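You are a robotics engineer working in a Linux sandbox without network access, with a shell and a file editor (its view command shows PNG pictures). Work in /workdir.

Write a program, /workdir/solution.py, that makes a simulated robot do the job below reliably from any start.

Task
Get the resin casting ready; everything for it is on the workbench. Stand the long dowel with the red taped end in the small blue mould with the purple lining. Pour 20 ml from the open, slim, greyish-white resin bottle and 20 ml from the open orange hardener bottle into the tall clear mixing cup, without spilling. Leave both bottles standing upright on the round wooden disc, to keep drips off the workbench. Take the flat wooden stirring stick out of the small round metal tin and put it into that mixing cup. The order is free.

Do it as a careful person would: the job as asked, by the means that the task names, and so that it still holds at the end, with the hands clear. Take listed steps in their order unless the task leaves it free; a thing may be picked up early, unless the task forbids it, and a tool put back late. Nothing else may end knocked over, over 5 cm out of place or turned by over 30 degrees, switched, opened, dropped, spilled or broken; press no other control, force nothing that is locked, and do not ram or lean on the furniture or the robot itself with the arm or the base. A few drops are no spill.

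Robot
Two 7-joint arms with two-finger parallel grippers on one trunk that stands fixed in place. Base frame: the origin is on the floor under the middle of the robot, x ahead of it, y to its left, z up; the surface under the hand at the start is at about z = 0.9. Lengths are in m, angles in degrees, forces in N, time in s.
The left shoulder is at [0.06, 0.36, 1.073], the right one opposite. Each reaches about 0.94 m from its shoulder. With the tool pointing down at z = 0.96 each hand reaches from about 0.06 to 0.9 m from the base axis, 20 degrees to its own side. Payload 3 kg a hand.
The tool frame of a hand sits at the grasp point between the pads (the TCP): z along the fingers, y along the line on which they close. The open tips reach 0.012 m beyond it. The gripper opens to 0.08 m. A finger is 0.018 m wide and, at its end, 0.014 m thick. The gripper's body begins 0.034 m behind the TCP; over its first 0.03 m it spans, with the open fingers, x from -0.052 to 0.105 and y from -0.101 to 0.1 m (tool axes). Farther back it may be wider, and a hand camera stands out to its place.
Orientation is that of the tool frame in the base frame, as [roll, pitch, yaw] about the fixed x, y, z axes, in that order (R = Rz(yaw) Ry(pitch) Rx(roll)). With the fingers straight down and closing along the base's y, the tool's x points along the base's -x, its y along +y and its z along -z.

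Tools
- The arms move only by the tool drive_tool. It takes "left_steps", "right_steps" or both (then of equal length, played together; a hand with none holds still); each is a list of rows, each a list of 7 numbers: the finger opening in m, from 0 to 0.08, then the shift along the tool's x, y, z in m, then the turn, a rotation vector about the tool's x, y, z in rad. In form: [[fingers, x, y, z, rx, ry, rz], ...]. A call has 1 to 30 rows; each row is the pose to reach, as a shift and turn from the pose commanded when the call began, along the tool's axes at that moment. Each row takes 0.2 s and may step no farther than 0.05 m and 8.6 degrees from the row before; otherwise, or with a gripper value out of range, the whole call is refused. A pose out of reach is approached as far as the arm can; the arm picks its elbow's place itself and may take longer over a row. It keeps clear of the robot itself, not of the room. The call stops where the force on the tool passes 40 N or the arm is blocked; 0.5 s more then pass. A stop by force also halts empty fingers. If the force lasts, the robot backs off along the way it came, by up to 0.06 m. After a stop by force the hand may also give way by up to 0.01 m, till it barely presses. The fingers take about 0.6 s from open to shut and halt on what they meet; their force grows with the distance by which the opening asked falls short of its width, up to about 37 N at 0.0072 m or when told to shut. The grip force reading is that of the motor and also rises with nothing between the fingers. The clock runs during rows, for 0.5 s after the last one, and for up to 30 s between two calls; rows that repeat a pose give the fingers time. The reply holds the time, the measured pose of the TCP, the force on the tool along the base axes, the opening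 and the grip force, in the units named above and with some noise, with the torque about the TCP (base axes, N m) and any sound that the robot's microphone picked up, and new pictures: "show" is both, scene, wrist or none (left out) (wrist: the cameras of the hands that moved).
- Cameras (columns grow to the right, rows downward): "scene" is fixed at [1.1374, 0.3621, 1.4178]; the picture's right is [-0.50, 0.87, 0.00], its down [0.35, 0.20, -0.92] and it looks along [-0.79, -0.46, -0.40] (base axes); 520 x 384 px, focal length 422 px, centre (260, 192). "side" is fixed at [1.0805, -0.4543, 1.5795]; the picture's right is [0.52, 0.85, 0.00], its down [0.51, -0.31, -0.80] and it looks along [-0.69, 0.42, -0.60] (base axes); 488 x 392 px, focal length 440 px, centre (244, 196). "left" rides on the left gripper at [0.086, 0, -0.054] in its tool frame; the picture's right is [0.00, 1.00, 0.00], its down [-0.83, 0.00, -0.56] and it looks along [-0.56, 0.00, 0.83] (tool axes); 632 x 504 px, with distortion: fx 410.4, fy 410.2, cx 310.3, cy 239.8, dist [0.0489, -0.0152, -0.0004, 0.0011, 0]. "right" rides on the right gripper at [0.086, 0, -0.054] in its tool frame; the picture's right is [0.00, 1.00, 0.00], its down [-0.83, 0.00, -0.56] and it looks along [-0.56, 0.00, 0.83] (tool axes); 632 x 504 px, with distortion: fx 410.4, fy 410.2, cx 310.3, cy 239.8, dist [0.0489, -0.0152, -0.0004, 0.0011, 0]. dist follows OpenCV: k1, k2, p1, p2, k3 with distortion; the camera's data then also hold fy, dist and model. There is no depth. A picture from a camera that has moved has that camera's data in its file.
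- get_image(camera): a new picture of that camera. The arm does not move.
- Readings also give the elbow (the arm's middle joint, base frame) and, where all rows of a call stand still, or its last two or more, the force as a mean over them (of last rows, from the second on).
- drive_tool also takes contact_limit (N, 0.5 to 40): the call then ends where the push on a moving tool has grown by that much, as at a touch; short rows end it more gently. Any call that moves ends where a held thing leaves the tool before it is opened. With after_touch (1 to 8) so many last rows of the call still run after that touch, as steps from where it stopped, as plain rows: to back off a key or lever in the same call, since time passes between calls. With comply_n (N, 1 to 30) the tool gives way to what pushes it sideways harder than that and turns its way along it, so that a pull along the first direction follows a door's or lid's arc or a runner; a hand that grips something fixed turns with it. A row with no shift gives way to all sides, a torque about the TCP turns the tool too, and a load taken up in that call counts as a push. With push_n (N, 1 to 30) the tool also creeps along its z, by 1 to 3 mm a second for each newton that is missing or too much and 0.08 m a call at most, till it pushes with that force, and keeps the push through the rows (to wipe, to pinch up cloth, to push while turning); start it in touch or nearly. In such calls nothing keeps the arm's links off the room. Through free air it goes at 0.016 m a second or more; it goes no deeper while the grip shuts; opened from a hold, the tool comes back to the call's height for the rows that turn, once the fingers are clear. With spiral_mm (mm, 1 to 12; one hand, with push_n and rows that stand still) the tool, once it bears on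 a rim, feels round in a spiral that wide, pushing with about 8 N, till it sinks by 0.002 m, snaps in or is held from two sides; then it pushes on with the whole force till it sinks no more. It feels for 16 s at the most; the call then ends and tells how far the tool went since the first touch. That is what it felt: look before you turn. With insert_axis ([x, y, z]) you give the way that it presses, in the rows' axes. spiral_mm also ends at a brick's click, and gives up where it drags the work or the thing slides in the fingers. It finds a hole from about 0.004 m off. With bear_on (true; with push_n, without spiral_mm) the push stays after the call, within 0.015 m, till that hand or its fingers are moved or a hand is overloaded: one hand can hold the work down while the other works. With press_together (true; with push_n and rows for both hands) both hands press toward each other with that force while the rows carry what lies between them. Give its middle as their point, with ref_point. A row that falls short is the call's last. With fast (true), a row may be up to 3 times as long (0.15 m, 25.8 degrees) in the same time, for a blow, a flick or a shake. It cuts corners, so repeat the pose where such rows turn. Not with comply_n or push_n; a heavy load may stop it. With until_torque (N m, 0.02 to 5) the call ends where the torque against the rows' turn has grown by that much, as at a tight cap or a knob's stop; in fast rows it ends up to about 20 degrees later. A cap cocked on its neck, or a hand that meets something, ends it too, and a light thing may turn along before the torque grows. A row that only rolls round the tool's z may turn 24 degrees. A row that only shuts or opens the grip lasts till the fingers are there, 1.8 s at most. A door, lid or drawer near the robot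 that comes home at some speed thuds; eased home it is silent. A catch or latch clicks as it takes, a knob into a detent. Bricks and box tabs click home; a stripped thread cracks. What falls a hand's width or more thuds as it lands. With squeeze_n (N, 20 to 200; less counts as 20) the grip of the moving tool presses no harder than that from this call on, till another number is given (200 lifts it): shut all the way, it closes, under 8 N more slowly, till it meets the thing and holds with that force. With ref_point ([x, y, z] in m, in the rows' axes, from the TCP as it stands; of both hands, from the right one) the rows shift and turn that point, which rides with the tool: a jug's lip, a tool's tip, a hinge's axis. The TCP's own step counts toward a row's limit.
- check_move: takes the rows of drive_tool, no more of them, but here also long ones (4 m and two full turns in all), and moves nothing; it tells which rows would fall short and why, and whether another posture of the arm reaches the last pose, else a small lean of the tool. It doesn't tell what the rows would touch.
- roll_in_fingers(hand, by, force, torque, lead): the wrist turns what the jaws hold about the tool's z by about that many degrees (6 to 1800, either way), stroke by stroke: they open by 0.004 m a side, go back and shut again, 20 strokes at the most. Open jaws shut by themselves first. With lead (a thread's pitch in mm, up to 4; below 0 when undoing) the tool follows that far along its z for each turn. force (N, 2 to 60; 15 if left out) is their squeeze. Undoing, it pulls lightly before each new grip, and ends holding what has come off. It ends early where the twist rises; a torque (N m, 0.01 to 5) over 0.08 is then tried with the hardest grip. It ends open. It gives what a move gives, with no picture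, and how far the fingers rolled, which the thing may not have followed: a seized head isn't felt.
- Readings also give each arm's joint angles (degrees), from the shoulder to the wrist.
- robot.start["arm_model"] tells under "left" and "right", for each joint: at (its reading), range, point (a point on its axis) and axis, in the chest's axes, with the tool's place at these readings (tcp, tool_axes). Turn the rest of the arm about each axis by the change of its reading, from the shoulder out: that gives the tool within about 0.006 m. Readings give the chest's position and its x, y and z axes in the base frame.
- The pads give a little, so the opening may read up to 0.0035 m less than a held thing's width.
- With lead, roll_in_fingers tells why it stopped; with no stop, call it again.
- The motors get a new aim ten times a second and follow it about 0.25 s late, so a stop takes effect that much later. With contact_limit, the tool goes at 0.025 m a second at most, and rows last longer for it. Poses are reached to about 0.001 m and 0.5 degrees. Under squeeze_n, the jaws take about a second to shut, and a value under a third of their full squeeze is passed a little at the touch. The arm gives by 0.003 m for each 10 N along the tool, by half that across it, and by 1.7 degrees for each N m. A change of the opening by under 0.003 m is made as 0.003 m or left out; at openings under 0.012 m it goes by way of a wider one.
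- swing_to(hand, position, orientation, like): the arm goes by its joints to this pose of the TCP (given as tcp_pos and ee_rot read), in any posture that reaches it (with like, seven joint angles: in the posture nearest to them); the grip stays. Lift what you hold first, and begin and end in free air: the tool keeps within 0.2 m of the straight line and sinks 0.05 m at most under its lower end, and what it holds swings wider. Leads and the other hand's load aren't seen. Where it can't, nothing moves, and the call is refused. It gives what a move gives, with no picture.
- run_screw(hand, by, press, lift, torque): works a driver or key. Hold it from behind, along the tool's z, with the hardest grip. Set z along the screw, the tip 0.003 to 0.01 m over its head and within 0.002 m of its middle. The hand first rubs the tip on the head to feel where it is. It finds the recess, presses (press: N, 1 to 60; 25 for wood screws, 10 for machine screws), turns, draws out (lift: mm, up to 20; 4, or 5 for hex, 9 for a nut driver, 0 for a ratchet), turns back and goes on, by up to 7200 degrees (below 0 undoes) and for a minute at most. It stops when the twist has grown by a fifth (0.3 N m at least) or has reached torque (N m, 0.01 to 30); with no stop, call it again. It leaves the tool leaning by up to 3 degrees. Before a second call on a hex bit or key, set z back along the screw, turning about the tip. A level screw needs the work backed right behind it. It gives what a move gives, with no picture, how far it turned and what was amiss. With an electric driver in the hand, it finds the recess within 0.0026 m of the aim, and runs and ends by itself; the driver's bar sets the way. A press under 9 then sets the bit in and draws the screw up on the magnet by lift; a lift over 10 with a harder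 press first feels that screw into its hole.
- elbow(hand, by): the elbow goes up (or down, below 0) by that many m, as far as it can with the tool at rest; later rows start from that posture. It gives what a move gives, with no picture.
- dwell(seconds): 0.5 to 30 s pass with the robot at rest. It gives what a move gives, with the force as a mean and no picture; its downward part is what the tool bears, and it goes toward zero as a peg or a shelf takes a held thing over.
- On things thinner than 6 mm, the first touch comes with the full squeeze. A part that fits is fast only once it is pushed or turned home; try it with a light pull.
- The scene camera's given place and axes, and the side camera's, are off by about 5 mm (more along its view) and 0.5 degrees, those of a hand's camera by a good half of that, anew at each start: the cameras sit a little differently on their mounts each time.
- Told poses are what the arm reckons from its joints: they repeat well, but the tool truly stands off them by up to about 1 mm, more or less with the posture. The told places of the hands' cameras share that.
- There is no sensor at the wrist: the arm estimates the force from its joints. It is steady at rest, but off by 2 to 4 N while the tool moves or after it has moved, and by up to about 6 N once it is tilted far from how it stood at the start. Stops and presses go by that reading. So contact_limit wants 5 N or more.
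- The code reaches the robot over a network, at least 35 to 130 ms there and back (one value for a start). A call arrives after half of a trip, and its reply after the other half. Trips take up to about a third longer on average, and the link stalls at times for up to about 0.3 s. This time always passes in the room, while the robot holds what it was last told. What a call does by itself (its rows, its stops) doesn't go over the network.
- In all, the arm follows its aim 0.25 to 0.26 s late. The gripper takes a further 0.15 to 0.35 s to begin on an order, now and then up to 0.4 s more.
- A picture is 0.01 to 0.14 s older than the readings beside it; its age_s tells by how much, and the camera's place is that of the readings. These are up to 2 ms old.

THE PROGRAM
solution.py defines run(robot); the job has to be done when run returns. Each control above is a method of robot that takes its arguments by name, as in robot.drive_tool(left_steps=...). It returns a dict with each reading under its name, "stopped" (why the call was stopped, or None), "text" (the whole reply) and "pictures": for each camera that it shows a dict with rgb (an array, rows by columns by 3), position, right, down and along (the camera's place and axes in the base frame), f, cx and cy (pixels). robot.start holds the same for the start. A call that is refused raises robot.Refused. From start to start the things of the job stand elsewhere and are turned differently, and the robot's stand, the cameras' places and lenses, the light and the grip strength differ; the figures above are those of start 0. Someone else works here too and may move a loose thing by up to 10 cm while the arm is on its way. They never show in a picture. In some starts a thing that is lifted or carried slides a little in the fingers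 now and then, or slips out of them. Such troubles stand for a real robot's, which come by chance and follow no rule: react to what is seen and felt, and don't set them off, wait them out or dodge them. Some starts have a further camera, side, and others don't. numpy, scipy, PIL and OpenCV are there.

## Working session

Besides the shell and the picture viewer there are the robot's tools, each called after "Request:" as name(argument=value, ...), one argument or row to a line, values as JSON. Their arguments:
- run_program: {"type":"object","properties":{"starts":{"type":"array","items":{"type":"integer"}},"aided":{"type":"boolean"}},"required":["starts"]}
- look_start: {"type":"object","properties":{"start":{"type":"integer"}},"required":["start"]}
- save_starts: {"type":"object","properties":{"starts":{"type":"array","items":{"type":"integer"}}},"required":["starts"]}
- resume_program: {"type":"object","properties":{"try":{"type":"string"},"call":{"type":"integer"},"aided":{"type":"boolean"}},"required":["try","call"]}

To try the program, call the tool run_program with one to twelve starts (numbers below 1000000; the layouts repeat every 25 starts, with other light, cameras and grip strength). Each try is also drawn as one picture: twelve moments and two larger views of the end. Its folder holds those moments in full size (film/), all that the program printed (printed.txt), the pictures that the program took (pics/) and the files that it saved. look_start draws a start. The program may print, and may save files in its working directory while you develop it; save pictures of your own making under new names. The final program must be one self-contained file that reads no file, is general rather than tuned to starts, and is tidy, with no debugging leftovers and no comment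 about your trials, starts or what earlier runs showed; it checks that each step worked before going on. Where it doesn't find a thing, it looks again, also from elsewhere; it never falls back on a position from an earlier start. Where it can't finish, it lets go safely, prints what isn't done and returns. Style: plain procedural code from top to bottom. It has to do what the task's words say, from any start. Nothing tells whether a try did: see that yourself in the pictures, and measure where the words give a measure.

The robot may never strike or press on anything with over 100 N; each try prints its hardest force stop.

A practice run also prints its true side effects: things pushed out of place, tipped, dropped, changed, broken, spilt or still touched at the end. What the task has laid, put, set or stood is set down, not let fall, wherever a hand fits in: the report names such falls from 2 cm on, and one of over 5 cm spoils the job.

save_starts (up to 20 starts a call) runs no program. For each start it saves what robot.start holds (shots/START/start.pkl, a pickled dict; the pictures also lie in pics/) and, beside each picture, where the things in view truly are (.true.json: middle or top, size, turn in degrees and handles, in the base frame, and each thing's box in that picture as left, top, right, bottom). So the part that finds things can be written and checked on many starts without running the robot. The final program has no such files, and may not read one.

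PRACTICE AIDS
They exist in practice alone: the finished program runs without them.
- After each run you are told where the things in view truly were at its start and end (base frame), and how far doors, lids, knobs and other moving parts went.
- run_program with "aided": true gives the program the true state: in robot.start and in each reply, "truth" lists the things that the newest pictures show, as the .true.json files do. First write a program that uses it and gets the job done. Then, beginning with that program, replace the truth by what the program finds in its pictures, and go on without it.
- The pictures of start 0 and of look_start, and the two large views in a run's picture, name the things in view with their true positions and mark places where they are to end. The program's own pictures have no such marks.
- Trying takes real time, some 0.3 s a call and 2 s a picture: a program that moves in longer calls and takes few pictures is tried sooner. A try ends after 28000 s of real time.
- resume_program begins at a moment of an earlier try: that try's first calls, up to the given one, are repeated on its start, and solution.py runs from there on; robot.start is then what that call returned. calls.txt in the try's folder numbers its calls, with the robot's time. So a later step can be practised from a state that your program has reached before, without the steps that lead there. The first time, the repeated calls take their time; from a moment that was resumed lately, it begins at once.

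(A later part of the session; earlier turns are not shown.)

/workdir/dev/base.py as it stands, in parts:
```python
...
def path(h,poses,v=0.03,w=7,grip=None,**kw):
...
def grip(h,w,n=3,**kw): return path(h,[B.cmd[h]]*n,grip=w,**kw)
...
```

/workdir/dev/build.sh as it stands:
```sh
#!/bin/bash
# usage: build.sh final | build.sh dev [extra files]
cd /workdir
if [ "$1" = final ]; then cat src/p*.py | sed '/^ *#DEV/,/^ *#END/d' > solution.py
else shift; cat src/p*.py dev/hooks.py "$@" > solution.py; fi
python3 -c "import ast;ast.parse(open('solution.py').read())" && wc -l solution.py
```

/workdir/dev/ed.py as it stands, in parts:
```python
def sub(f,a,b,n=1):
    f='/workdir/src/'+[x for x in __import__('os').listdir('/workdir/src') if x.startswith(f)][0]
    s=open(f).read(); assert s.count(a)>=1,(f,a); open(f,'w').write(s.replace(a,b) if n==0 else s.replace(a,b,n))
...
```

```bash
cd /workdir && sed -n 960,1290p solution.py
```

```text
# The tool's pose in a bottle's axes: from behind and above, with the camera underneath, facing the bottle.
BOTTLE_GRIP = frame([-0.001, 0, 0.089], aim(0, 55))
CARRY = BENCH + 0.165
BORE = 0.02
DOSE = 20e-6 / (np.pi * BORE ** 2)
LEVELS = np.arange(0.02, 0.082, 0.0002)

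# A bottle tilted by 82 degrees keeps about this level, and each further degree takes so much off it.
KEPT, KEPT_PER_DEGREE = 0.0605, 0.00335


def standing(foot, azimuth):
    return frame(foot, turn(UP, azimuth))


def backed_off(pose):
    """A pose that holds a standing bottle, drawn back till the fingers are clear of it."""
    return shifted(pose, 0.025 * UP - 0.055 * unit(pose[:3, 2] * [1, 1, 0]))


def grab_paths(foot):
    paths = {}
    for azimuth in range(-60, 196, 15):
        grasp = standing(foot, azimuth) @ BOTTLE_GRIP
        far = shifted(grasp, 0.1 * UP - 0.11 * heading(azimuth))
        paths[azimuth] = [raised(far, HOVER), far, backed_off(grasp), grasp, shifted(grasp, (CARRY - foot[2]) * UP)]
    return paths


def pouring(cup, way, tilt):
    """A bottle's pose at some tilt, with its lip over the cup and its body just clear of the rim.

    way gives the azimuth toward which it tilts and how far it is spun about its own axis."""
    azimuth, spin = way
    sin, cos = np.sin(np.radians(tilt)), np.cos(np.radians(tilt))
    neck, length = BOTTLE[-1]
    bulge = BOTTLE[1, 0] - neck
    to_rim = min(length, (CUP_RADIUS - 0.008 + bulge * cos) / max(sin, 0.01))
    lip = cup - 0.008 * heading(azimuth) + (CUP_HEIGHT + 0.021 + bulge * sin + to_rim * max(cos, 0)) * UP
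    axes = turn(UP, azimuth) @ turn([0, 1, 0], tilt)
    return frame(lip - axes @ [neck, 0, length], axes @ turn(UP, spin))


def pour_paths(start, grip, cup):
    paths = {}
    for way in [(azimuth, spin) for azimuth in range(30, 161, 10) for spin in (-35, -20, 0, 25)]:
        poses = [pouring(cup, way, tilt) @ grip for tilt in (0, 15, 30, 60, 98)]
        paths[way] = [start, raised(poses[0], start[2, 3]), *poses]
    return paths


def place_paths(start, grip, disc, alone):
    """Ways to stand a bottle on the disc; the first one goes to the far side, to leave room for the second."""
    paths = {}
    for azimuth in range(0, 196, 15):
        for aside in [0] if alone else range(0, 360, 45):
            down = standing(disc + DISC_HEIGHT * UP + 0.048 * heading(azimuth + aside), azimuth) @ grip
            paths[azimuth, aside] = [start, raised(down, start[2, 3]), down, backed_off(down), raised(backed_off(down), HOVER)]
    return paths


def wall_points(radius, angles, heights):
    """Points of a bottle's wall in its own axes; the angles count from the side that faces the camera."""
    angle, height = np.meshgrid(np.radians(angles), heights)
    return np.stack([-radius * np.cos(angle), radius * np.sin(angle), height], -1)


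def print_azimuth(name, views, foot):
    """The azimuth toward which one of the two printed panels of a standing bottle faces; the other is opposite."""
    wall = wall_points(BOTTLE[1, 0], np.arange(0, 360, 5), np.arange(0.036, 0.086, 0.002))
    out, total = unit(wall[0] * [1, 1, 0]), 0
    for view in views:
        pixels, blue = project(view, foot + wall), view['log'][..., 2]
        seen = (out @ unit((view['eye'] - foot) * [1, 1, 0]) > 0.55) & (sample(view['free'], pixels).min(0) > 0.99)
        if seen.sum() > 4:
            ink = blur(np.abs(blue - blur(blue, 2)), 1) if name == 'resin' else -view['yellow']
            inked = np.median(sample(ink, pixels), 0)[seen]
            total += (inked - inked.mean()) @ (out[seen] @ [1, 1j, 0]) ** 2
    return np.degrees(np.angle(total)) / 2


def unprinted(name, view):
    """A mask of the pixels that show neither the print of that bottle's label nor a glint."""
    blue = view['log'][..., 2]
    if name == 'resin':
        marked = cv2.morphologyEx(blue, cv2.MORPH_BLACKHAT, np.ones((15, 15))) > 0.15
        marked |= cv2.morphologyEx(blue, cv2.MORPH_TOPHAT, np.ones((1, 41))) > 0.3
    else:
        marked = cv2.morphologyEx(blue, cv2.MORPH_TOPHAT, np.ones((13, 13))) > 0.22
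    return 1 - cv2.dilate(marked.astype(np.float32), np.ones((3, 3)))


def rise(view, image, mask, angles, depth):
    """For each level, from -1 to 1: how the image rises across it, along an arc of the liquid's edge."""
    pixels = project(view, wall_points(BORE, angles, LEVELS))
    seen = (sample(mask, pixels) > 0.99).astype(float)
    offsets = np.arange(-60, 61) * (LEVELS[1] - LEVELS[0])
    means, shares = [], []
    for sign in (1, -1):
        band = np.exp(-0.5 * (offsets / depth) ** 2) * (sign * offsets > 0)
        shares.append(ndimage.correlate1d(seen, band / band.sum(), axis=0))
        means.append(ndimage.correlate1d(seen * sample(image, pixels), band / band.sum(), axis=0) / (shares[-1] + 1e-6))
    weight = above(np.minimum(*shares), 0.3, 1)
    return (np.tanh(means[0] - means[1]) * weight).sum(1) / (weight.sum(1) + 5)


def level_evidence(name, view):
    """For each level, how much the near and the far edge of the liquid's surface show there."""
    red, yellow, light, mask = view['red'], view['yellow'], view['light'], unprinted(name, view)
    near, far = np.linspace(-72, 72, 90), np.linspace(100, 260, 90)
    if name == 'resin':
        edges = [((red - yellow) / 0.03, near, 0.0008), ((light + 2 * red) / 0.06, far, 0.0008)]
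    else:
        edges = [((-red - 0.5 * yellow) / 0.13, near, 0.0008), ((yellow - 0.3 * red) / 0.13, far, 0.0008), (-red / 0.5, near, 0.004)]
    return ndimage.gaussian_filter1d(sum(rise(view, image, mask, angles, depth) for image, angles, depth in edges), 2)


def slide_between(before, view, level):
    """The pose that a held bottle has slid to between two views given in its axes, or None if it has stayed.

    The bottle's print and outline are followed from one view to the other; a roll about its axis is left out."""
    heights = np.arange(-0.002, 0.1, 0.0008)
    angles = np.degrees(np.arcsin(np.linspace(-0.97, 0.97, 43)))
    wall = wall_points(BOTTLE[1, 0], angles, heights[np.abs(heights - level + 0.005) > 0.01]).reshape(-1, 3)
    patterns, layers = [sample(layer, project(before, wall)) for layer in edge_layers(before)], edge_layers(view)
    pivot, usual = BOTTLE_GRIP[2, 3] * UP, np.array([0.003, 0.001, 0.004, 6, 3, 1])

    def shown(layer, changes, points=wall):
        return sample(layer, project(view, [carried(pose, points) for pose in slides(pivot, changes)]))

    tries = variants(np.zeros(6), (0.004, 0, 0.018, 10, 12, 0), (3, 1, 25, 5, 7, 1))
    rough = likeness(shown(layers[0], tries, wall[::5]), patterns[0][::5]) - 0.03 * np.linalg.norm(tries / usual, axis=1)
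    fits = [np.zeros(6)]
    for x in [np.zeros(6), *[tries[np.argmax(rough + (tries[:, 3] == roll))] for roll in np.unique(tries[:, 3])]]:
        for layer, pattern in 2 * [(layers[0], patterns[0])] + 3 * [(layers[1], patterns[1])] + 4 * [(layers[2], patterns[2])]:
            found = shown(layer, np.vstack([x, x + 0.05 * np.diag(usual), x - 0.05 * np.diag(usual)])) / pattern.std()
            slopes, error = (found[1:7] - found[7:]) / 0.1, found[0] - pattern / pattern.std()
            weighted = slopes / (1 + 2 * error ** 2)
            x = x - usual * np.linalg.solve(weighted @ slopes.T + 70 * np.eye(6), weighted @ error + 70 * x / usual)
        fits.append(x)
    match = likeness(shown(layers[2], np.array(fits)), patterns[2])
    best = fits[np.argmax(match)] * [1, 1, 1, 0, 1, 1]
    return slides(pivot, best[None])[0] if match.max() > match[0] + 0.08 else None


def bottle_pose(job, hold):
    return tool_pose(job, 'right') @ np.linalg.inv(hold.grip)


def bottle_load(hold):
    """Points on a held bottle and on the fingers, in the tool's axes."""
    return np.vstack([carried(np.linalg.inv(hold.grip), column(np.zeros(3), BOTTLE[1, 0], BOTTLE[-1, 1])), fingers(0.08)])


def upright(job, hold):
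    """The tool's pose that holds the bottle upright at carrying height, where it is."""
    pose = bottle_pose(job, hold)
    return standing(at_height(pose[:3, 3], CARRY), bearing(pose[:3, 1]) - 90) @ hold.grip


def look_at_held(job, hold):
    """A new view, the same in the held bottle's axes, and the pose that the bottle has slid to, if it has."""
    if not holds(job, 'right'):
        raise Trouble(f'the {hold.name} bottle is not in the hand')
    view = look(job, 'right')
    close = {**view, 'eye': hold.view['eye'], 'axes': hold.view['axes']}
    return view, close, slide_between(hold.view, close, hold.level)


def check_hold(job, hold):
    """Look at the upright held bottle and note any slide; returns whether it slid, and the view of what lies round it."""
    view, close, moved = look_at_held(job, hold)
    if moved is not None:
        back = np.linalg.inv(moved)
        hold.grip, close['eye'], close['axes'] = back @ hold.grip, carried(back, close['eye']), back[:3, :3] @ close['axes']
    hold.view = close
    hide(view, carried(bottle_pose(job, hold), column(-0.003 * UP, 0.023, 0.1)))
    return moved is not None, view


def read_level(hold, goal):
    """The level in the held bottle, or None where it doesn't show clearly; a goal narrows down where it may be."""
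    low, high = (2.2 * DOSE, 1) if goal is None else (goal - 0.5 * DOSE, goal + 1.2 * DOSE)
    evidence = level_evidence(hold.name, hold.view) * (LEVELS > low) * (LEVELS < high)
    level = LEVELS[np.argmax(evidence)]
    rival = evidence[np.abs(LEVELS - level) > 0.0025].max()
    return level if evidence.max() > max(0.4, 1.6 * rival) else None


def take_bottle(job, name, foot):
    """Grip a standing bottle, with its print turned aside if that can be; returns the hold and the path of the lift."""
    paths, printed = grab_paths(foot), print_azimuth(name, job.views, foot)
    found = [(merit * (1.15 - above(abs(heading(azimuth) @ heading(printed)), 0.35, 0.95)), azimuth, joints)
             for merit, azimuth, joints in options(job, 'right', paths, obstacles_round(job, 'cup'), fingers(0.08))]
    azimuth, joints = best_untried(job, found, f'take the {name}')
    hover, far, near, grasp, lifted = paths[azimuth]
    swing_to(job, 'right', hover, joints)
    for pose, leeway in ((far, 0.02), (near, 0.011)):
        move(job, 'right', pose)
        seen, score = find(name, [look(job, 'right')], around(foot, 0.03), foot[2])
        if score < 0.35 or abs((seen - foot) @ heading(azimuth)) > leeway or abs((seen - foot) @ heading(azimuth + 90)) > 0.008:
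            raise Trouble(f'the {name} bottle is no longer where it was')
    move(job, 'right', grasp, pace=0.015)
    set_fingers(job, 'right', 0)
    if not 0.036 < finger_gap(job, 'right') < 0.044:
        raise Trouble(f'the fingers did not close round the {name} bottle')
    hold = SimpleNamespace(name=name, grip=BOTTLE_GRIP, doubts=0, view=look(job, 'right'))
    back = np.linalg.inv(bottle_pose(job, hold))
    hold.view['eye'], hold.view['axes'] = carried(back, hold.view['eye']), back[:3, :3] @ hold.view['axes']
    hold.level = LEVELS[np.argmax(level_evidence(name, hold.view))]
    return hold, [grasp, lifted]


def bring_over_cup(job, hold):
    """Hold the bottle upright over the cup, placed for pouring; returns the way of pouring."""
    move(job, 'right', upright(job, hold), pace=0.02)
    paths = pour_paths(tool_pose(job, 'right'), hold.grip, locate(job, 'cup'))
    way = choose(job, 'right', paths, obstacles_round(job, 'cup'), bottle_load(hold), f'pour the {hold.name}')
    move(job, 'right', *paths[way][1:3], pace=0.03)
    return way


def dip(job, hold, cup, way, tilt):
    """Tilt the bottle over the cup, let it run and right it again; returns the tilt reached, or None if it was stopped.

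    Just before it begins to run, the dip is broken off if the bottle seems to have slid in the fingers."""
    def tilt_through(*tilts):
        path = [tool_pose(job, 'right'), *[pouring(cup, way, t) @ hold.grip for t in tilts]]
        return play(job, 'right', in_steps(path, 0.045, 8.3))

    stopped = tilt_through(*np.arange(0, tilt - 10, 7), tilt - 9, tilt - 6, tilt - 4, tilt - 4)
    moved = None if stopped or hold.doubts > 2 else look_at_held(job, hold)[2]
    if moved is not None and max(np.divide(gap(moved, np.eye(4)), (0.002, 0.6))) > 1:
        hold.doubts += 1
    elif not stopped:
        stopped = tilt_through(tilt - 2.5, tilt - 1, tilt, tilt)
        job.now = job.robot.dwell(seconds=0.5 if stopped else 4)
    reached = np.degrees(np.arccos(min(bottle_pose(job, hold)[2, 2], 1)))
    move(job, 'right', *[pouring(cup, way, t) @ hold.grip for t in np.linspace(max(reached - 5, 0), 0, 12)], swing=8.3)
    job.now = job.robot.dwell(seconds=1)
    return None if stopped else reached


def pour(job, hold):
    """Pour the dose into the cup in a few dips, each one aimed by how far the level fell in the one before."""
    kept, gauged, tilt, way, unclear = KEPT, False, None, None, 0
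    for _ in range(24):
        if way is None:
            way, kept, gauged, tilt = bring_over_cup(job, hold), min(kept - 0.001, KEPT), False, None
        cup = locate(job, 'cup')
        slid, view = check_hold(job, hold)
        seen, score = find('cup', [view], around(cup, 0.03))
        gone = score < 0.7 * SURE['cup']
        if gone:
            move(job, 'right', shifted(upright(job, hold), 0.08 * UP), pace=0.02)
            seen, _ = watch(job, 'left', 'cup', cup)
        if gone or slid or apart(seen, cup) > 0.006:
            relocate(job, 'cup', seen)
            way, kept = None, kept - 0.002 * slid
            continue
        level = read_level(hold, job.goal.get(hold.name))
        if level is None:
            way, unclear = None, unclear + 1
            if unclear > 2:
                break
            continue
        if tilt is not None:
            least, gauged = level + KEPT_PER_DEGREE * (tilt - 82), hold.level - level > 0.0005
            kept = least if gauged else max(kept, least + 0.0005)
        hold.level = level
        rest = level - job.goal.setdefault(hold.name, level - DOSE)
        if rest < 0.0008:
            job.poured[hold.name] = 20 * (1 - rest / DOSE)
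            return
        fall = min(0.8 * rest - 0.0002, DOSE if gauged else 0.007)
        wanted = 82 + (kept - level + fall) / KEPT_PER_DEGREE
        if wanted > 98:
            break
        tilt = dip(job, hold, cup, way, wanted)
        if tilt is None:
            way = None
    raise Trouble(f'the {hold.name} could not be measured out')


def stand_on_disc(job, hold, alone):
    """Set the held bottle down on the disc and draw the hand back."""
    for _ in range(4):
        move(job, 'right', upright(job, hold), pace=0.02)
        disc = locate(job, 'disc')
        paths = place_paths(tool_pose(job, 'right'), hold.grip, disc, alone)
        key = choose(job, 'right', paths, obstacles_round(job, 'cup'), bottle_load(hold), f'stand the {hold.name} on the disc')
        _, over, down, back, clear = paths[key]
        move(job, 'right', over, shifted(down, 0.035 * UP), pace=0.03)
        slid, view = check_hold(job, hold)
        score = find_ring('disc', [view], around(disc, 0.005), 0.2)[1]
        if score < 0.25:
            move(job, 'right', shifted(over, 0.08 * UP), pace=0.02)
            seen, _ = watch(job, 'left', 'disc', disc)
            if apart(seen, disc) > 0.015:
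                relocate(job, 'disc', seen)
                continue
            move(job, 'right', shifted(down, 0.035 * UP), pace=0.03)
        if not slid and touch(job, 'right', shifted(down, -0.008 * UP)):
            set_fingers(job, 'right', 0.08)
            move(job, 'right', backed_off(tool_pose(job, 'right')), pace=0.015)
            move(job, 'right', clear)
            return
    raise Trouble(f'the {hold.name} bottle found no footing on the disc')


def on_disc(job, name):
    """The foot of a bottle if it stands upright on the disc, else None."""
    disc = locate(job, 'disc')
    foot, score = find(name, job.views, around(disc, DISC_RADIUS), BENCH + DISC_HEIGHT)
    return foot if score > 0.6 * SURE[name] and apart(foot, disc) < DISC_RADIUS - BOTTLE[1, 0] else None


def bottle_done(job, name):
    return name in job.poured and on_disc(job, name) is not None


def do_bottle(job, name):
    """Pour the dose from a bottle, unless that is done, and stand the bottle on the disc."""
    foot = on_disc(job, name)
    foot = locate(job, name) if foot is None else foot
    job.clutter = without(job.clutter, foot, 0.045)
    alone = all(on_disc(job, neighbour) is None for neighbour in ('resin', 'hardener') if neighbour != name)
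    hold, lift = take_bottle(job, name, foot)
    try:
        move(job, 'right', lift[1], pace=0.02)
        try:
```

```bash
cd /workdir && sed -n 1290,1620p solution.py
```

```text
        try:
            if name not in job.poured:
                pour(job, hold)
        finally:
            if holds(job, 'right'):
                stand_on_disc(job, hold, alone)
    finally:
        if holds(job, 'right'):
            move(job, 'right', upright(job, hold), pace=0.02)
            put_back(job, 'right', [pose @ np.linalg.inv(BOTTLE_GRIP) @ hold.grip for pose in lift])

# ---------------------------------------------------------------- the stick and the dowel

def leaning(foot, azimuth, lean):
    """A rod's pose: its z runs up the rod, which leans toward azimuth, and its x points out of its upper side."""
    return frame(foot, turn(UP, azimuth) @ turn([0, 1, 0], lean) @ turn(UP, 180))


def rod_pose(foot, way):
    return leaning(foot, bearing(way), np.degrees(np.arccos(unit(way)[2])))


def along(pose, distance):
    return shifted(pose, distance * pose[:3, 2])


def rod_points(pose, start, end):
    return carried(pose, np.arange(start, end, 0.008)[:, None] * UP)


def rod_load(grip, span):
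    """Points on a span of a held rod and on the fingers, in the tool's axes."""
    return np.vstack([rod_points(np.linalg.inv(grip), *span), fingers(0.02)])


def rod_grab_path(job, hand, rod, grip):
    """The way down to a grasp along the fingers, and up from it."""
    grasp = rod @ grip
    near, lifted = along(grasp, -0.06), shifted(grasp, 0.08 * unit(UP + rod[2, 2] * rod[:3, 2]))
    return [hovering(job, hand, near, HOVER), shifted(near, 0.04 * UP), near, grasp, lifted, hovering(job, hand, lifted, HOVER)]


def plan_rod(job, name, rod, span, grips, place_paths, obstacles):
    """The hand, grip, path and posture for taking a rod; grips that also serve to put it in its place come first."""
    paths = {hand: {key: rod_grab_path(job, hand, rod, grip) for key, grip in grips.items()} for hand in HANDS}
    takes = sorted([(merit / (1 + 5 * abs(grips[key][2, 3] - 0.6 * span[1])), (hand, key), joints) for hand in HANDS
                    for merit, key, joints in options(job, hand, paths[hand], obstacles, NOTHING)], key=lambda take: -take[0])
    direct = []
    for merit, (hand, key), joints in takes:
        grip = grips[key]
        places = options(job, hand, place_paths(paths[hand][key][-1], grip), obstacles, rod_load(grip, span), joints)
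        direct += [(min(merit, places[0][0]), (hand, key), joints)] if places else []
        if sum(option[0] > 0.7 * merit for option in direct) > 3:
            break
    (hand, key), joints = best_untried(job, direct or takes, f'take the {name}')
    return hand, grips[key], paths[hand][key], joints


def stick_grips():
    """The tool's poses in the stick's axes that take its upper end by the flat faces."""
    return {(swing, flip): along(frame([0, 0, STICK_LENGTH - 0.008], turn([1, 0, 0], swing) @ aim(flip, 90)), -0.002 - 0.00015 * abs(swing))
            for swing in (-32, -16, 0, 16, 32) for flip in (90, 270)}


def stick_place_paths(start, grip, cup):
    """Ways to lower the stick into the middle of the cup, upright or leaning a little toward the robot."""
    paths = {}
    for spin, lean in [(spin, lean) for spin in range(0, 360, 15) for lean in (0, 10)]:
        down = leaning(cup + 0.004 * UP, bearing(-cup), lean) @ standing(np.zeros(3), spin) @ grip
        over, away = shifted(down, (CUP_HEIGHT + 0.03) * UP), along(down, -0.05)
        paths[spin, lean] = [start, over, down, away, shifted(away, 0.05 * UP)]
    return paths


def dowel_grips():
    """The tool's poses in the axes of the lying dowel, with the finger tips just above the bench top."""
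    grips = {}
    for spot, tilt, flip in [(spot, tilt, flip) for spot in range(25, 221, 15) for tilt in (-26, -13, 0, 13, 26) for flip in (0, 180)]:
        axes = turn([0, 1, 0], tilt - 90) @ turn(UP, flip)
        tips = 0.009 * abs(np.sin(np.radians(tilt))) + 0.001 - DOWEL_RADIUS
        grips[spot, tilt, flip] = frame(np.array([tips, 0, spot / 1000]) - 0.012 * axes[:, 2], axes)
    return grips


def dowel_place_paths(start, grip, mould, obstacles):
    """The taped end goes down into the mould and over to its wall, while the shaft is leant onto the opposite rim.

    Ways on which the tip would pass near an obstacle before it is over the mould are left out."""
    paths, tree, tip = {}, cKDTree(obstacles), np.linalg.inv(grip)[:3, 3]
    for azimuth in range(-180, 180, 15):
        poses = [leaning(mould - aside * heading(azimuth) + 0.0205 * UP, azimuth, lean)
                 for aside, lean in np.linspace((0.006, 20), (0.012, 38), 4)]
        over, away = along(poses[0], 0.06) @ grip, along(poses[-1] @ grip, -0.06)
        top = shifted(over, 0.09 * UP)
        if tree.query([carried(pose, tip) for pose in in_steps([start, top], 0.02, 5)])[0].min() > 0.035:
            paths[azimuth] = [start, top, over, *[pose @ grip for pose in poses], away, shifted(away, 0.12 * UP)]
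    return paths


def dowel_lay_paths(start, grip, obstacles):
    """Ways to lay the held dowel down where it has the most room round it."""
    tree = cKDTree(obstacles[:, :2])
    lying = {(x, y, azimuth): leaning([x, y, BENCH + DOWEL_RADIUS] - 0.5 * DOWEL_LENGTH * heading(azimuth), azimuth, 90)
             for x, y, azimuth in variants((0.58, 0.2, 165), (0.15, 0.3, 165), (7, 13, 12))}
    roomy = sorted(lying, key=lambda key: -tree.query(rod_points(lying[key], 0, DOWEL_LENGTH)[:, :2])[0].min())[:100]
    return {key: [start, raised(lying[key] @ grip, start[2, 3]), lying[key] @ grip] for key in roomy}


def stick_in_hand(view, tool, grip):
    """The tool's pose in the held stick's axes, by where the hand's camera sees the stick end, and how sure that is."""
    poses = tool @ slides(np.zeros(3), variants(np.zeros(6), (0, 0, 0, 0, 30, 2), (1, 1, 1, 1, 61, 11))) @ np.linalg.inv(grip)
    line = poses[:, :3, 3], poses[:, :3, 3] + STICK_LENGTH * poses[:, :3, 2], np.linspace(-0.25, 0.55, 65)
    colour = strip(view, view['log'], *line, 0)[0]
    alike = above(np.linalg.norm(colour - np.median(colour[:, 21:], 1)[:, None], axis=-1), 0.7, 0.35)
    shown = (ridge(view, *line, 0.003)[0] * alike).reshape(61, 11, -1)
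    score = shown[..., 22:41].mean(-1).max(1) ** 3 - shown[..., :19].mean(-1).max(1)
    return np.linalg.inv(poses[11 * np.argmax(score) + 5]) @ tool, float(score.max())


def dowel_in_hand(view, tool, grip):
    """The tool's pose in the held dowel's axes as the other hand's view shows it, and how sure that is."""
    hide(view, carried(tool, PALM))
    best = np.zeros(6)
    for spans, counts in (((0.06, 0, 0.009, 0, 30, 0), (41, 1, 7, 1, 61, 1)), ((0.003, 0, 0.002, 0, 1.5, 0), (9, 1, 5, 1, 13, 1))):
        tries = variants(best, spans, counts)
        poses = tool @ slides(np.zeros(3), tries) @ np.linalg.inv(grip)
        score = np.mean(dowel_fit([view], poses[:, :3, 3], poses[:, :3, 3] + DOWEL_LENGTH * poses[:, :3, 2], 0.3), 0)
        k = np.argmax(score - 0.04 * np.linalg.norm(tries[:, ::2] / (0.01, 0.005, 10), axis=1))
        best = tries[k]
    return np.linalg.inv(poses[k]) @ tool, float(score[k])


def dowel_shown(view, dowel):
    """How clearly a close view shows the lying dowel at its supposed place, or just beside that."""
    tips = dowel[:3, 3] + np.linspace(-0.003, 0.003, 7)[:, None] * dowel[:3, 1]
    return float(dowel_fit([view], tips, tips + DOWEL_LENGTH * dowel[:3, 2], 0.15)[1].max())


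def approach_rod(job, hand, path, joints):
    """Bring the open fingers near a rod; returns the view from there."""
    job.opening[hand] = 0.02
    swing_to(job, hand, path[0], joints)
    move(job, hand, *path[1:3])
    return look(job, hand)


def lift_rod(job, hand, name, path):
    grasp, lifted, hover = path[3:]
    move(job, hand, along(grasp, -0.008), pace=0.012)
    move(job, hand, grasp, pace=0.002)
    set_fingers(job, hand, 0)
    if not holds(job, hand) or finger_gap(job, hand) > 0.009:
        raise Trouble(f'the fingers did not close on the {name}')
    move(job, hand, lifted, pace=0.012)
    move(job, hand, hover, pace=0.025)


def release_rod(job, hand, name, away, clear):
    if not holds(job, hand):
        raise Trouble(f'the {name} is not in the hand')
    set_fingers(job, hand, 0.02)
    job.released.add(name)
    move(job, hand, away, pace=0.012)
    move(job, hand, clear)


def stick_done(job):
    """The stick was let go on the cup's bottom, and it no longer shows in the tin."""
    if 'stick' not in job.released or find_stick(job.views, locate(job, 'tin'))[2] > SURE['stick']:
        return False
    job.rods['stick'] = circle(locate(job, 'cup') + (CUP_HEIGHT + 0.012) * UP, CUP_RADIUS)
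    return True


def stand_in_cup(job, hand, grip):
    """Carry the held stick over the cup and, once they are seen lined up, lower it to the bottom and let it go."""
    for _ in range(6):
        cup = locate(job, 'cup')
        paths = stick_place_paths(tool_pose(job, hand), grip, cup)
        _, over, down, away, clear = paths[choose(job, hand, paths, obstacles_round(job, 'cup'),
                                                  rod_load(grip, (0, STICK_LENGTH)), 'put the stick into the cup')]
        move(job, hand, over, pace=0.025)
        view = look(job, hand)
        held, score = stick_in_hand(view, tool_pose(job, hand), grip)
        if score > SURE['stick'] and gap(held, grip)[1] > 5.5:
            grip = held
            continue
        seen, score = find('cup', [view], around(cup, 0.03))
        if score < SURE['cup']:
            seen, _ = watch(job, other(hand), 'cup', cup)
        if apart(seen, cup) < 0.008:
            move(job, hand, shifted(down, 0.025 * UP), pace=0.012)
            touch(job, hand, down)
            return release_rod(job, hand, 'stick', away, clear)
        relocate(job, 'cup', seen)
    raise Trouble('the stick could not be lined up with the cup')


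def do_stick(job):
    """Take the stick out of the tin and stand it in the cup."""
    tin, cup = locate(job, 'tin'), locate(job, 'cup')
    foot, way, score = find_stick(job.views, tin)
    if score < SURE['stick']:
        raise Trouble('the stick is not in the tin')
    hand, grip, path, joints = plan_rod(job, 'stick', rod_pose(foot, way), (0, STICK_LENGTH), stick_grips(),
                                        lambda start, grip: stick_place_paths(start, grip, cup), obstacles_round(job, 'cup'))
    seen, score = find('tin', [approach_rod(job, hand, path, joints)], around(tin, 0.03))
    if score < 0.15 or apart(seen, tin) > 0.006:
        raise Trouble('the tin is no longer where it was')
    try:
        lift_rod(job, hand, 'stick', path)
        stand_in_cup(job, hand, grip)
    finally:
        if holds(job, hand):
            put_back(job, hand, path[3:])


def dowel_done(job):
    """The dowel was let go in the mould, and it shows standing there."""
    if 'dowel' not in job.released:
        return False
    tip, end, score = find_standing_dowel(job.views, locate(job, 'mould'))
    if score > SURE['standing dowel']:
        job.rods['dowel'] = np.linspace(tip, end, 30)
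    return 'dowel' in job.rods


def stand_in_mould(job, hand, grip):
    """Carry the held dowel over the mould and, once the other hand has seen them lined up, lean it in.

    Returns False, with the dowel still in the hand, where its grip doesn't allow that."""
    for _ in range(6):
        mould, obstacles = locate(job, 'mould'), obstacles_round(job, 'cup', 'mould')
        paths = dowel_place_paths(tool_pose(job, hand), grip, mould, obstacles)
        found = options(job, hand, paths, obstacles, rod_load(grip, (0.06, DOWEL_LENGTH)), joint_angles(job, hand))
        if not found:
            break
        _, top, over, *inward, away, clear = paths[best_untried(job, found, 'put the dowel into the mould')[0]]
        move(job, hand, top, over, pace=0.025)
        if not options(job, other(hand), lookouts(other(hand), mould, over[:3, 1]), obstacles, NOTHING):
            move(job, hand, top, pace=0.025)
            continue
        seen, view = watch(job, other(hand), 'mould', mould, over[:3, 1])
        held, score = dowel_in_hand(view, tool_pose(job, hand), grip)
        slid = gap(np.linalg.inv(held), np.linalg.inv(grip))[0]
        if score > SURE['dowel'] and slid < 0.005 and apart(seen, mould) < 0.005:
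            move(job, hand, inward[0], pace=0.01)
            move(job, hand, *inward[1:], pace=0.005, swing=1.5)
            release_rod(job, hand, 'dowel', away, clear)
            return True
        move(job, hand, top, pace=0.025)
        if apart(seen, mould) >= 0.005:
            relocate(job, 'mould', seen)
        if score > SURE['dowel']:
            grip[:] = held
    return False


def do_dowel(job):
    """Stand the dowel in the mould or, if it can't be gripped for that where it lies, lay it in a free place."""
    mould = locate(job, 'mould')
    tip, end, score = find_dowel(job.views)
    if score < SURE['dowel']:
        raise Trouble('the dowel is not to be found')
    dowel, obstacles = rod_pose(tip, end - tip), obstacles_round(job, 'cup', 'mould')
    hand, grip, path, joints = plan_rod(job, 'dowel', dowel, (0.06, DOWEL_LENGTH), dowel_grips(),
                                        lambda start, grip: dowel_place_paths(start, grip, mould, obstacles), obstacles)
    score = dowel_shown(approach_rod(job, hand, path, joints), dowel)
    if score < SURE['dowel']:
        raise Trouble('the dowel is no longer where it was')
    try:
        lift_rod(job, hand, 'dowel', path)
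        if not stand_in_mould(job, hand, grip):
            move(job, hand, path[-1], pace=0.025)
            paths = dowel_lay_paths(path[-1], grip, np.vstack([obstacles, circle(mould, 0.12), circle(locate(job, 'disc'), DISC_RADIUS)]))
            put_back(job, hand, paths[choose(job, hand, paths, obstacles, rod_load(grip, (0, DOWEL_LENGTH)), 'lay the dowel down')][::-1])
            set_fingers(job, hand, 0.02)
    finally:
        if holds(job, hand):
            put_back(job, hand, path[3:])

# ---------------------------------------------------------------- the job

# Each step as (what it is, the check that it is done, the doing).
STEPS = [('pouring 20 ml of resin and standing its bottle on the disc',
          lambda job: bottle_done(job, 'resin'), lambda job: do_bottle(job, 'resin')),
         ('pouring 20 ml of hardener and standing its bottle on the disc',
          lambda job: bottle_done(job, 'hardener'), lambda job: do_bottle(job, 'hardener')),
         ('putting the stirring stick into the mixing cup', stick_done, do_stick),
         ('standing the dowel in the mould', dowel_done, do_dowel)]
TRIES = 6


def is_done(job, check):
    try:
        return check(job)
    except Trouble:
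        return False


def work(job):
    """Survey the bench and take up the first step that isn't done, till none is left or none has a try left."""
    tries = Counter()
    while True:
        survey(job)
        job.undone = [step for step in STEPS if not is_done(job, step[1])]
        due = [step for step in job.undone if tries[step] < TRIES]
        if not due:
            return
        step = min(due, key=lambda step: tries[step] // 3)
        tries[step] += 1
        try:
            step[2](job)
        except (Trouble, job.robot.Refused) as trouble:
            print(f'Setback in {step[0]}: {trouble}')
            job.setbacks += 1
        let_go(job)


def run(robot):
    job = SimpleNamespace(robot=robot, now=robot.start, arm={hand: arm_model(robot.start, hand) for hand in HANDS},
                          opening={hand: 0.08 for hand in HANDS}, mount={}, bench={}, seen={}, tried=Counter(),
                          setbacks=0, goal={}, poured={}, released=set(), undone=STEPS)
    try:
        work(job)
    except (Trouble, robot.Refused) as trouble:
        print(f'Stopping: {trouble}')
    for name, amount in job.poured.items():
        print(f'Poured {amount:.1f} ml of {name}.')
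    for what, _, _ in job.undone:
        print(f'Not done: {what}.')
```

```bash
cd /workdir && cat dev/hooks.py && grep -n -A6 "#DEV" src/p7_rods.py | head -120; cat dev/ed.py; cat dev/log.sh
```

```text
import pickle, time, traceback
np.set_printoptions(precision=4, suppress=True, linewidth=200)
NAMES = {'cup': 'mixing cup', 'disc': 'round table top', 'tin': 'stick tin', 'mould': 'silicone mould', 'resin': 'resin bottle',
         'hardener': 'hardener bottle', 'dowel': 'taped dowel', 'stick': 'stirring stick'}
SPY = []
class Spy:
    def __init__(self, robot):
        self.robot = robot; self.start = robot.start; self.Refused = robot.Refused; self.T = {}; self.log = []; self.n = 0; self.now = robot.start; self.tag = ''; self.grip = None
        SPY.append(self); self.f = open('dev.txt', 'w'); self.t0 = time.time()
        self.take('start', {}, robot.start)
    def take(self, name, kw, r):
        if 'clock' in r and 'left_tcp_pos' in r: self.now = r
        t = r.get('truth') or []
        if isinstance(t, dict): t = t['things']
        for o in t:
            old = self.T.get(o['name'])
            if old and not o['name'].startswith(('paint','measuring','bottle cap')) and 'centre' in o and name == 'get_image' and np.linalg.norm(np.subtract(old['centre'], o['centre'])) > 0.004 and not self.tag.startswith(tuple(k for k in ('resin', 'hardener', 'stick', 'dowel') if NAMES[k] == o['name'] and 'near' not in self.tag)):
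                note(None, 'TRUTH', o['name'], old['centre'], '->', o['centre'], 'tilt', o.get('tilt'), 'tag', self.tag)
            self.T[o['name']] = o
        self.log.append(dict(n=self.n, call=name, cam=kw.get('camera'), tag=self.tag, truth=t if name in ('get_image', 'start') else [], grip=self.grip,
                             now={k: v for k, v in self.now.items() if k.startswith(('left', 'right', 'clock'))}, text=r.get('text') if r.get('stopped') else None))
    def __getattr__(self, name):
        def call(**kw):
            self.n += 1
            r = getattr(self.robot, name)(**kw); self.take(name, kw, r)
            if r.get('stopped') and 'contact_limit' not in kw: note(None, 'STOPPED', r['stopped'][:150])
            for line in (r.get('text') or '').split('\n'):
                if 'leant' in line or 'sound' in line.lower() or 'heard' in line.lower(): note(None, 'SOUND', line[:150])
            return r
        return call
def note(job, *a):
    if SPY: s = SPY[-1]; print('[%d %.0fs]' % (s.n, s.now['clock']), *a, file=s.f, flush=True)
def dev_error(job, name, foot):
    o = job.robot.T.get(NAMES[name])
    return '' if o is None else ((foot - o['centre'])[:2] * 1000).round(1)
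def dev_held(job, name, pose):
    o = job.robot.T.get(NAMES[name])
    return '' if o is None else ((carried(np.linalg.inv(pose), o['centre']) - [0, 0, 0.06]) * 1000).round(1)
def dev_rod(job, name, pose):
    o = job.robot.T.get(NAMES[name])
    if o is None: return ''
    c = (carried(np.linalg.inv(pose), o['centre']) - [0, 0, o['size'][0] / 2]) * 1000
    return f"{c.round(1)} elev {np.degrees(np.arcsin(pose[2, 2])):.0f}/{o['tilt']} az {bearing(pose[:3, 2]):.0f}/{o['yaw']}"
def dev_truth(job, name): return {k: v for k, v in job.robot.T.get(NAMES[name], {}).items() if k in ('centre', 'tilt', 'yaw', 'foot_top_z')}
def dev_tag(job, tag): job.robot.tag = tag
_print = print
def dev_run(job):
    global print
    print = lambda *a, **k: (_print(*a, **k), 'file' in k or note(None, *a))
    try: work(job)
    except Exception: print(traceback.format_exc()[-700:])
    pickle.dump(dict(log=job.robot.log, mount=job.mount, bench=job.bench), open('log.pkl', 'wb'))
    print('clock', job.robot.now['clock'], 'calls', job.robot.n, 'real', round(time.time() - job.robot.t0), {k: round(float(v), 1) for k, v in job.poured.items()}, 'undone', [s[0][:25] for s in job.undone])
45:    #DEV
46-    note(job, 'takes', len(takes), [(round(float(m), 2), k) for m, k, q in takes[:1]], 'direct', len(direct))
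47-    #END
48-    (hand, key), joints = best_untried(job, direct or takes, f'take the {name}')
49-    return hand, grips[key], paths[hand][key], joints
50-
51-
--
145:    #DEV
146-    note(job, 'gap', finger_gap(job, hand))
147-    #END
148-    if not holds(job, hand) or finger_gap(job, hand) > 0.009:
149-        raise Trouble(f'the fingers did not close on the {name}')
150-    move(job, hand, lifted, pace=0.012)
151-    move(job, hand, hover, pace=0.025)
--
165:    #DEV
166-    note(job, 'stick in tin', round(find_stick(job.views, locate(job, 'tin'))[2], 2), dev_truth(job, 'stick'))
167-    #END
168-    if 'stick' not in job.released or find_stick(job.views, locate(job, 'tin'))[2] > SURE['stick']:
169-        return False
170-    job.rods['stick'] = circle(locate(job, 'cup') + (CUP_HEIGHT + 0.012) * UP, CUP_RADIUS)
171-    return True
--
182:        #DEV
183-        dev_tag(job, 'stick over')
184-        #END
185-        view = look(job, hand)
186-        held, score = stick_in_hand(view, tool_pose(job, hand), grip)
187:        #DEV
188-        note(job, 'stick in hand', round(score, 2), round(gap(held, grip)[1]), dev_rod(job, 'stick', over @ np.linalg.inv(grip)), dev_rod(job, 'stick', over @ np.linalg.inv(held)))
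189-        #END
190-        if score > SURE['stick'] and gap(held, grip)[1] > 5.5:
191-            grip = held
192-            continue
193-        seen, score = find('cup', [view], around(cup, 0.03))
194:        #DEV
195-        note(job, 'cup', round(score, 2), dev_error(job, 'cup', seen))
196-        #END
197-        if score < SURE['cup']:
198-            seen, _ = watch(job, other(hand), 'cup', cup)
199-        if apart(seen, cup) < 0.008:
200-            move(job, hand, shifted(down, 0.025 * UP), pace=0.012)
--
211:    #DEV
212-    note(job, 'stick', round(score, 2), dev_rod(job, 'stick', rod_pose(foot, way)))
213-    #END
214-    if score < SURE['stick']:
215-        raise Trouble('the stick is not in the tin')
216-    hand, grip, path, joints = plan_rod(job, 'stick', rod_pose(foot, way), (0, STICK_LENGTH), stick_grips(),
217-                                        lambda start, grip: stick_place_paths(start, grip, cup), obstacles_round(job, 'cup'))
218:    #DEV
219-    dev_tag(job, 'stick near')
220-    #END
221-    seen, score = find('tin', [approach_rod(job, hand, path, joints)], around(tin, 0.03))
222:    #DEV
223-    note(job, 'near tin', round(score, 2), ((seen - tin) * 1000).round(1), dev_error(job, 'tin', seen))
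224-    #END
225-    if score < 0.15 or apart(seen, tin) > 0.006:
226-        raise Trouble('the tin is no longer where it was')
227-    try:
228-        lift_rod(job, hand, 'stick', path)
--
240:    #DEV
241-    note(job, 'dowel in mould', round(score, 2), dev_rod(job, 'dowel', rod_pose(tip, end - tip)))
242-    #END
243-    if score > SURE['standing dowel']:
244-        job.rods['dowel'] = np.linspace(tip, end, 30)
245-    return 'dowel' in job.rods
246-
--
263:        #DEV
264-        dev_tag(job, 'dowel over'); job.robot.grip = grip.copy()
265-        #END
266-        seen, view = watch(job, other(hand), 'mould', mould, over[:3, 1])
267-        held, score = dowel_in_hand(view, tool_pose(job, hand), grip)
268-        slid = gap(np.linalg.inv(held), np.linalg.inv(grip))[0]
269:        #DEV
270-        note(job, 'in hand', round(score, 2), 'slid', round(slid, 4), 'error', dev_rod(job, 'dowel', over @ np.linalg.inv(grip)), dev_rod(job, 'dowel', over @ np.linalg.inv(held)))
271-        #END
272-        if score > SURE['dowel'] and slid < 0.005 and apart(seen, mould) < 0.005:
273-            move(job, hand, inward[0], pace=0.01)
274-            move(job, hand, *inward[1:], pace=0.005, swing=1.5)
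275-            release_rod(job, hand, 'dowel', away, clear)
--
292:    #DEV
293-    note(job, 'dowel', round(score, 2), dev_rod(job, 'dowel', dowel))
294-    #END
295-    hand, grip, path, joints = plan_rod(job, 'dowel', dowel, (0.06, DOWEL_LENGTH), dowel_grips(),
296-                                        lambda start, grip: dowel_place_paths(start, grip, mould, obstacles), obstacles)
297:    #DEV
298-    dev_tag(job, 'dowel near')
299-    #END
300-    score = dowel_shown(approach_rod(job, hand, path, joints), dowel)
301:    #DEV
302-    note(job, 'near dowel', round(score, 2))
303-    #END
304-    if score < SURE['dowel']:
305-        raise Trouble('the dowel is no longer where it was')
306-    try:
307-        lift_rod(job, hand, 'dowel', path)
def sub(f,a,b,n=1):
    f='/workdir/src/'+[x for x in __import__('os').listdir('/workdir/src') if x.startswith(f)][0]
    s=open(f).read(); assert s.count(a)>=1,(f,a); open(f,'w').write(s.replace(a,b) if n==0 else s.replace(a,b,n))
def redef(f,name,text):
    """replace top-level def name by text"""
    import re
    f='/workdir/src/'+[x for x in __import__('os').listdir('/workdir/src') if x.startswith(f)][0]
    s=open(f).read(); m=re.search(r'^def '+name+r'\(.*?(?=^\S|\Z)',s[s.index('def '+name+'('):].replace('\n','\n',1),re.S|re.M)
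    i=s.index('\ndef '+name+'(')+1; j=s.index('\n',i)+1
    m=re.search(r'^\S',s[j:],re.M); k=j+m.start() if m else len(s)
    text=text.strip('\n')
    open(f,'w').write(s[:i]+(text+('\n\n\n' if m else '\n') if text else '')+s[k:])
#!/bin/bash
# usage: log.sh run [from-call] [n lines]
grep -v -E 'TRUTH (paint|measuring|bottle cap)' /workdir/runs/$1/dev.txt | awk -v f=${2:-0} '{n=substr($1,2)+0} n>=f' | grep -v -E "${SKIP:-^$}" | head -${3:-80} | cut -c1-${W:-170}
```

```bash
cd /workdir && python3 - <<'E'
import sys; sys.path.insert(0,'dev')
from ed import *
sub('p7','''    Ways on which the tip would pass near an obstacle before it is over the mould are left out."""
    paths, tree, tip = {}, cKDTree(obstacles), np.linalg.inv(grip)[:3, 3]
    for azimuth in range(-180, 180, 15):
''','''    There are none for a grip close to the tip, and none on which the tip would pass near an obstacle."""
    paths, tree, tip = {}, cKDTree(obstacles), np.linalg.inv(grip)[:3, 3]
    for azimuth in range(-180, 180, 15) if grip[2, 3] > 0.078 else ():
''')
E
dev/build.sh dev
```

```text
1791 solution.py
```

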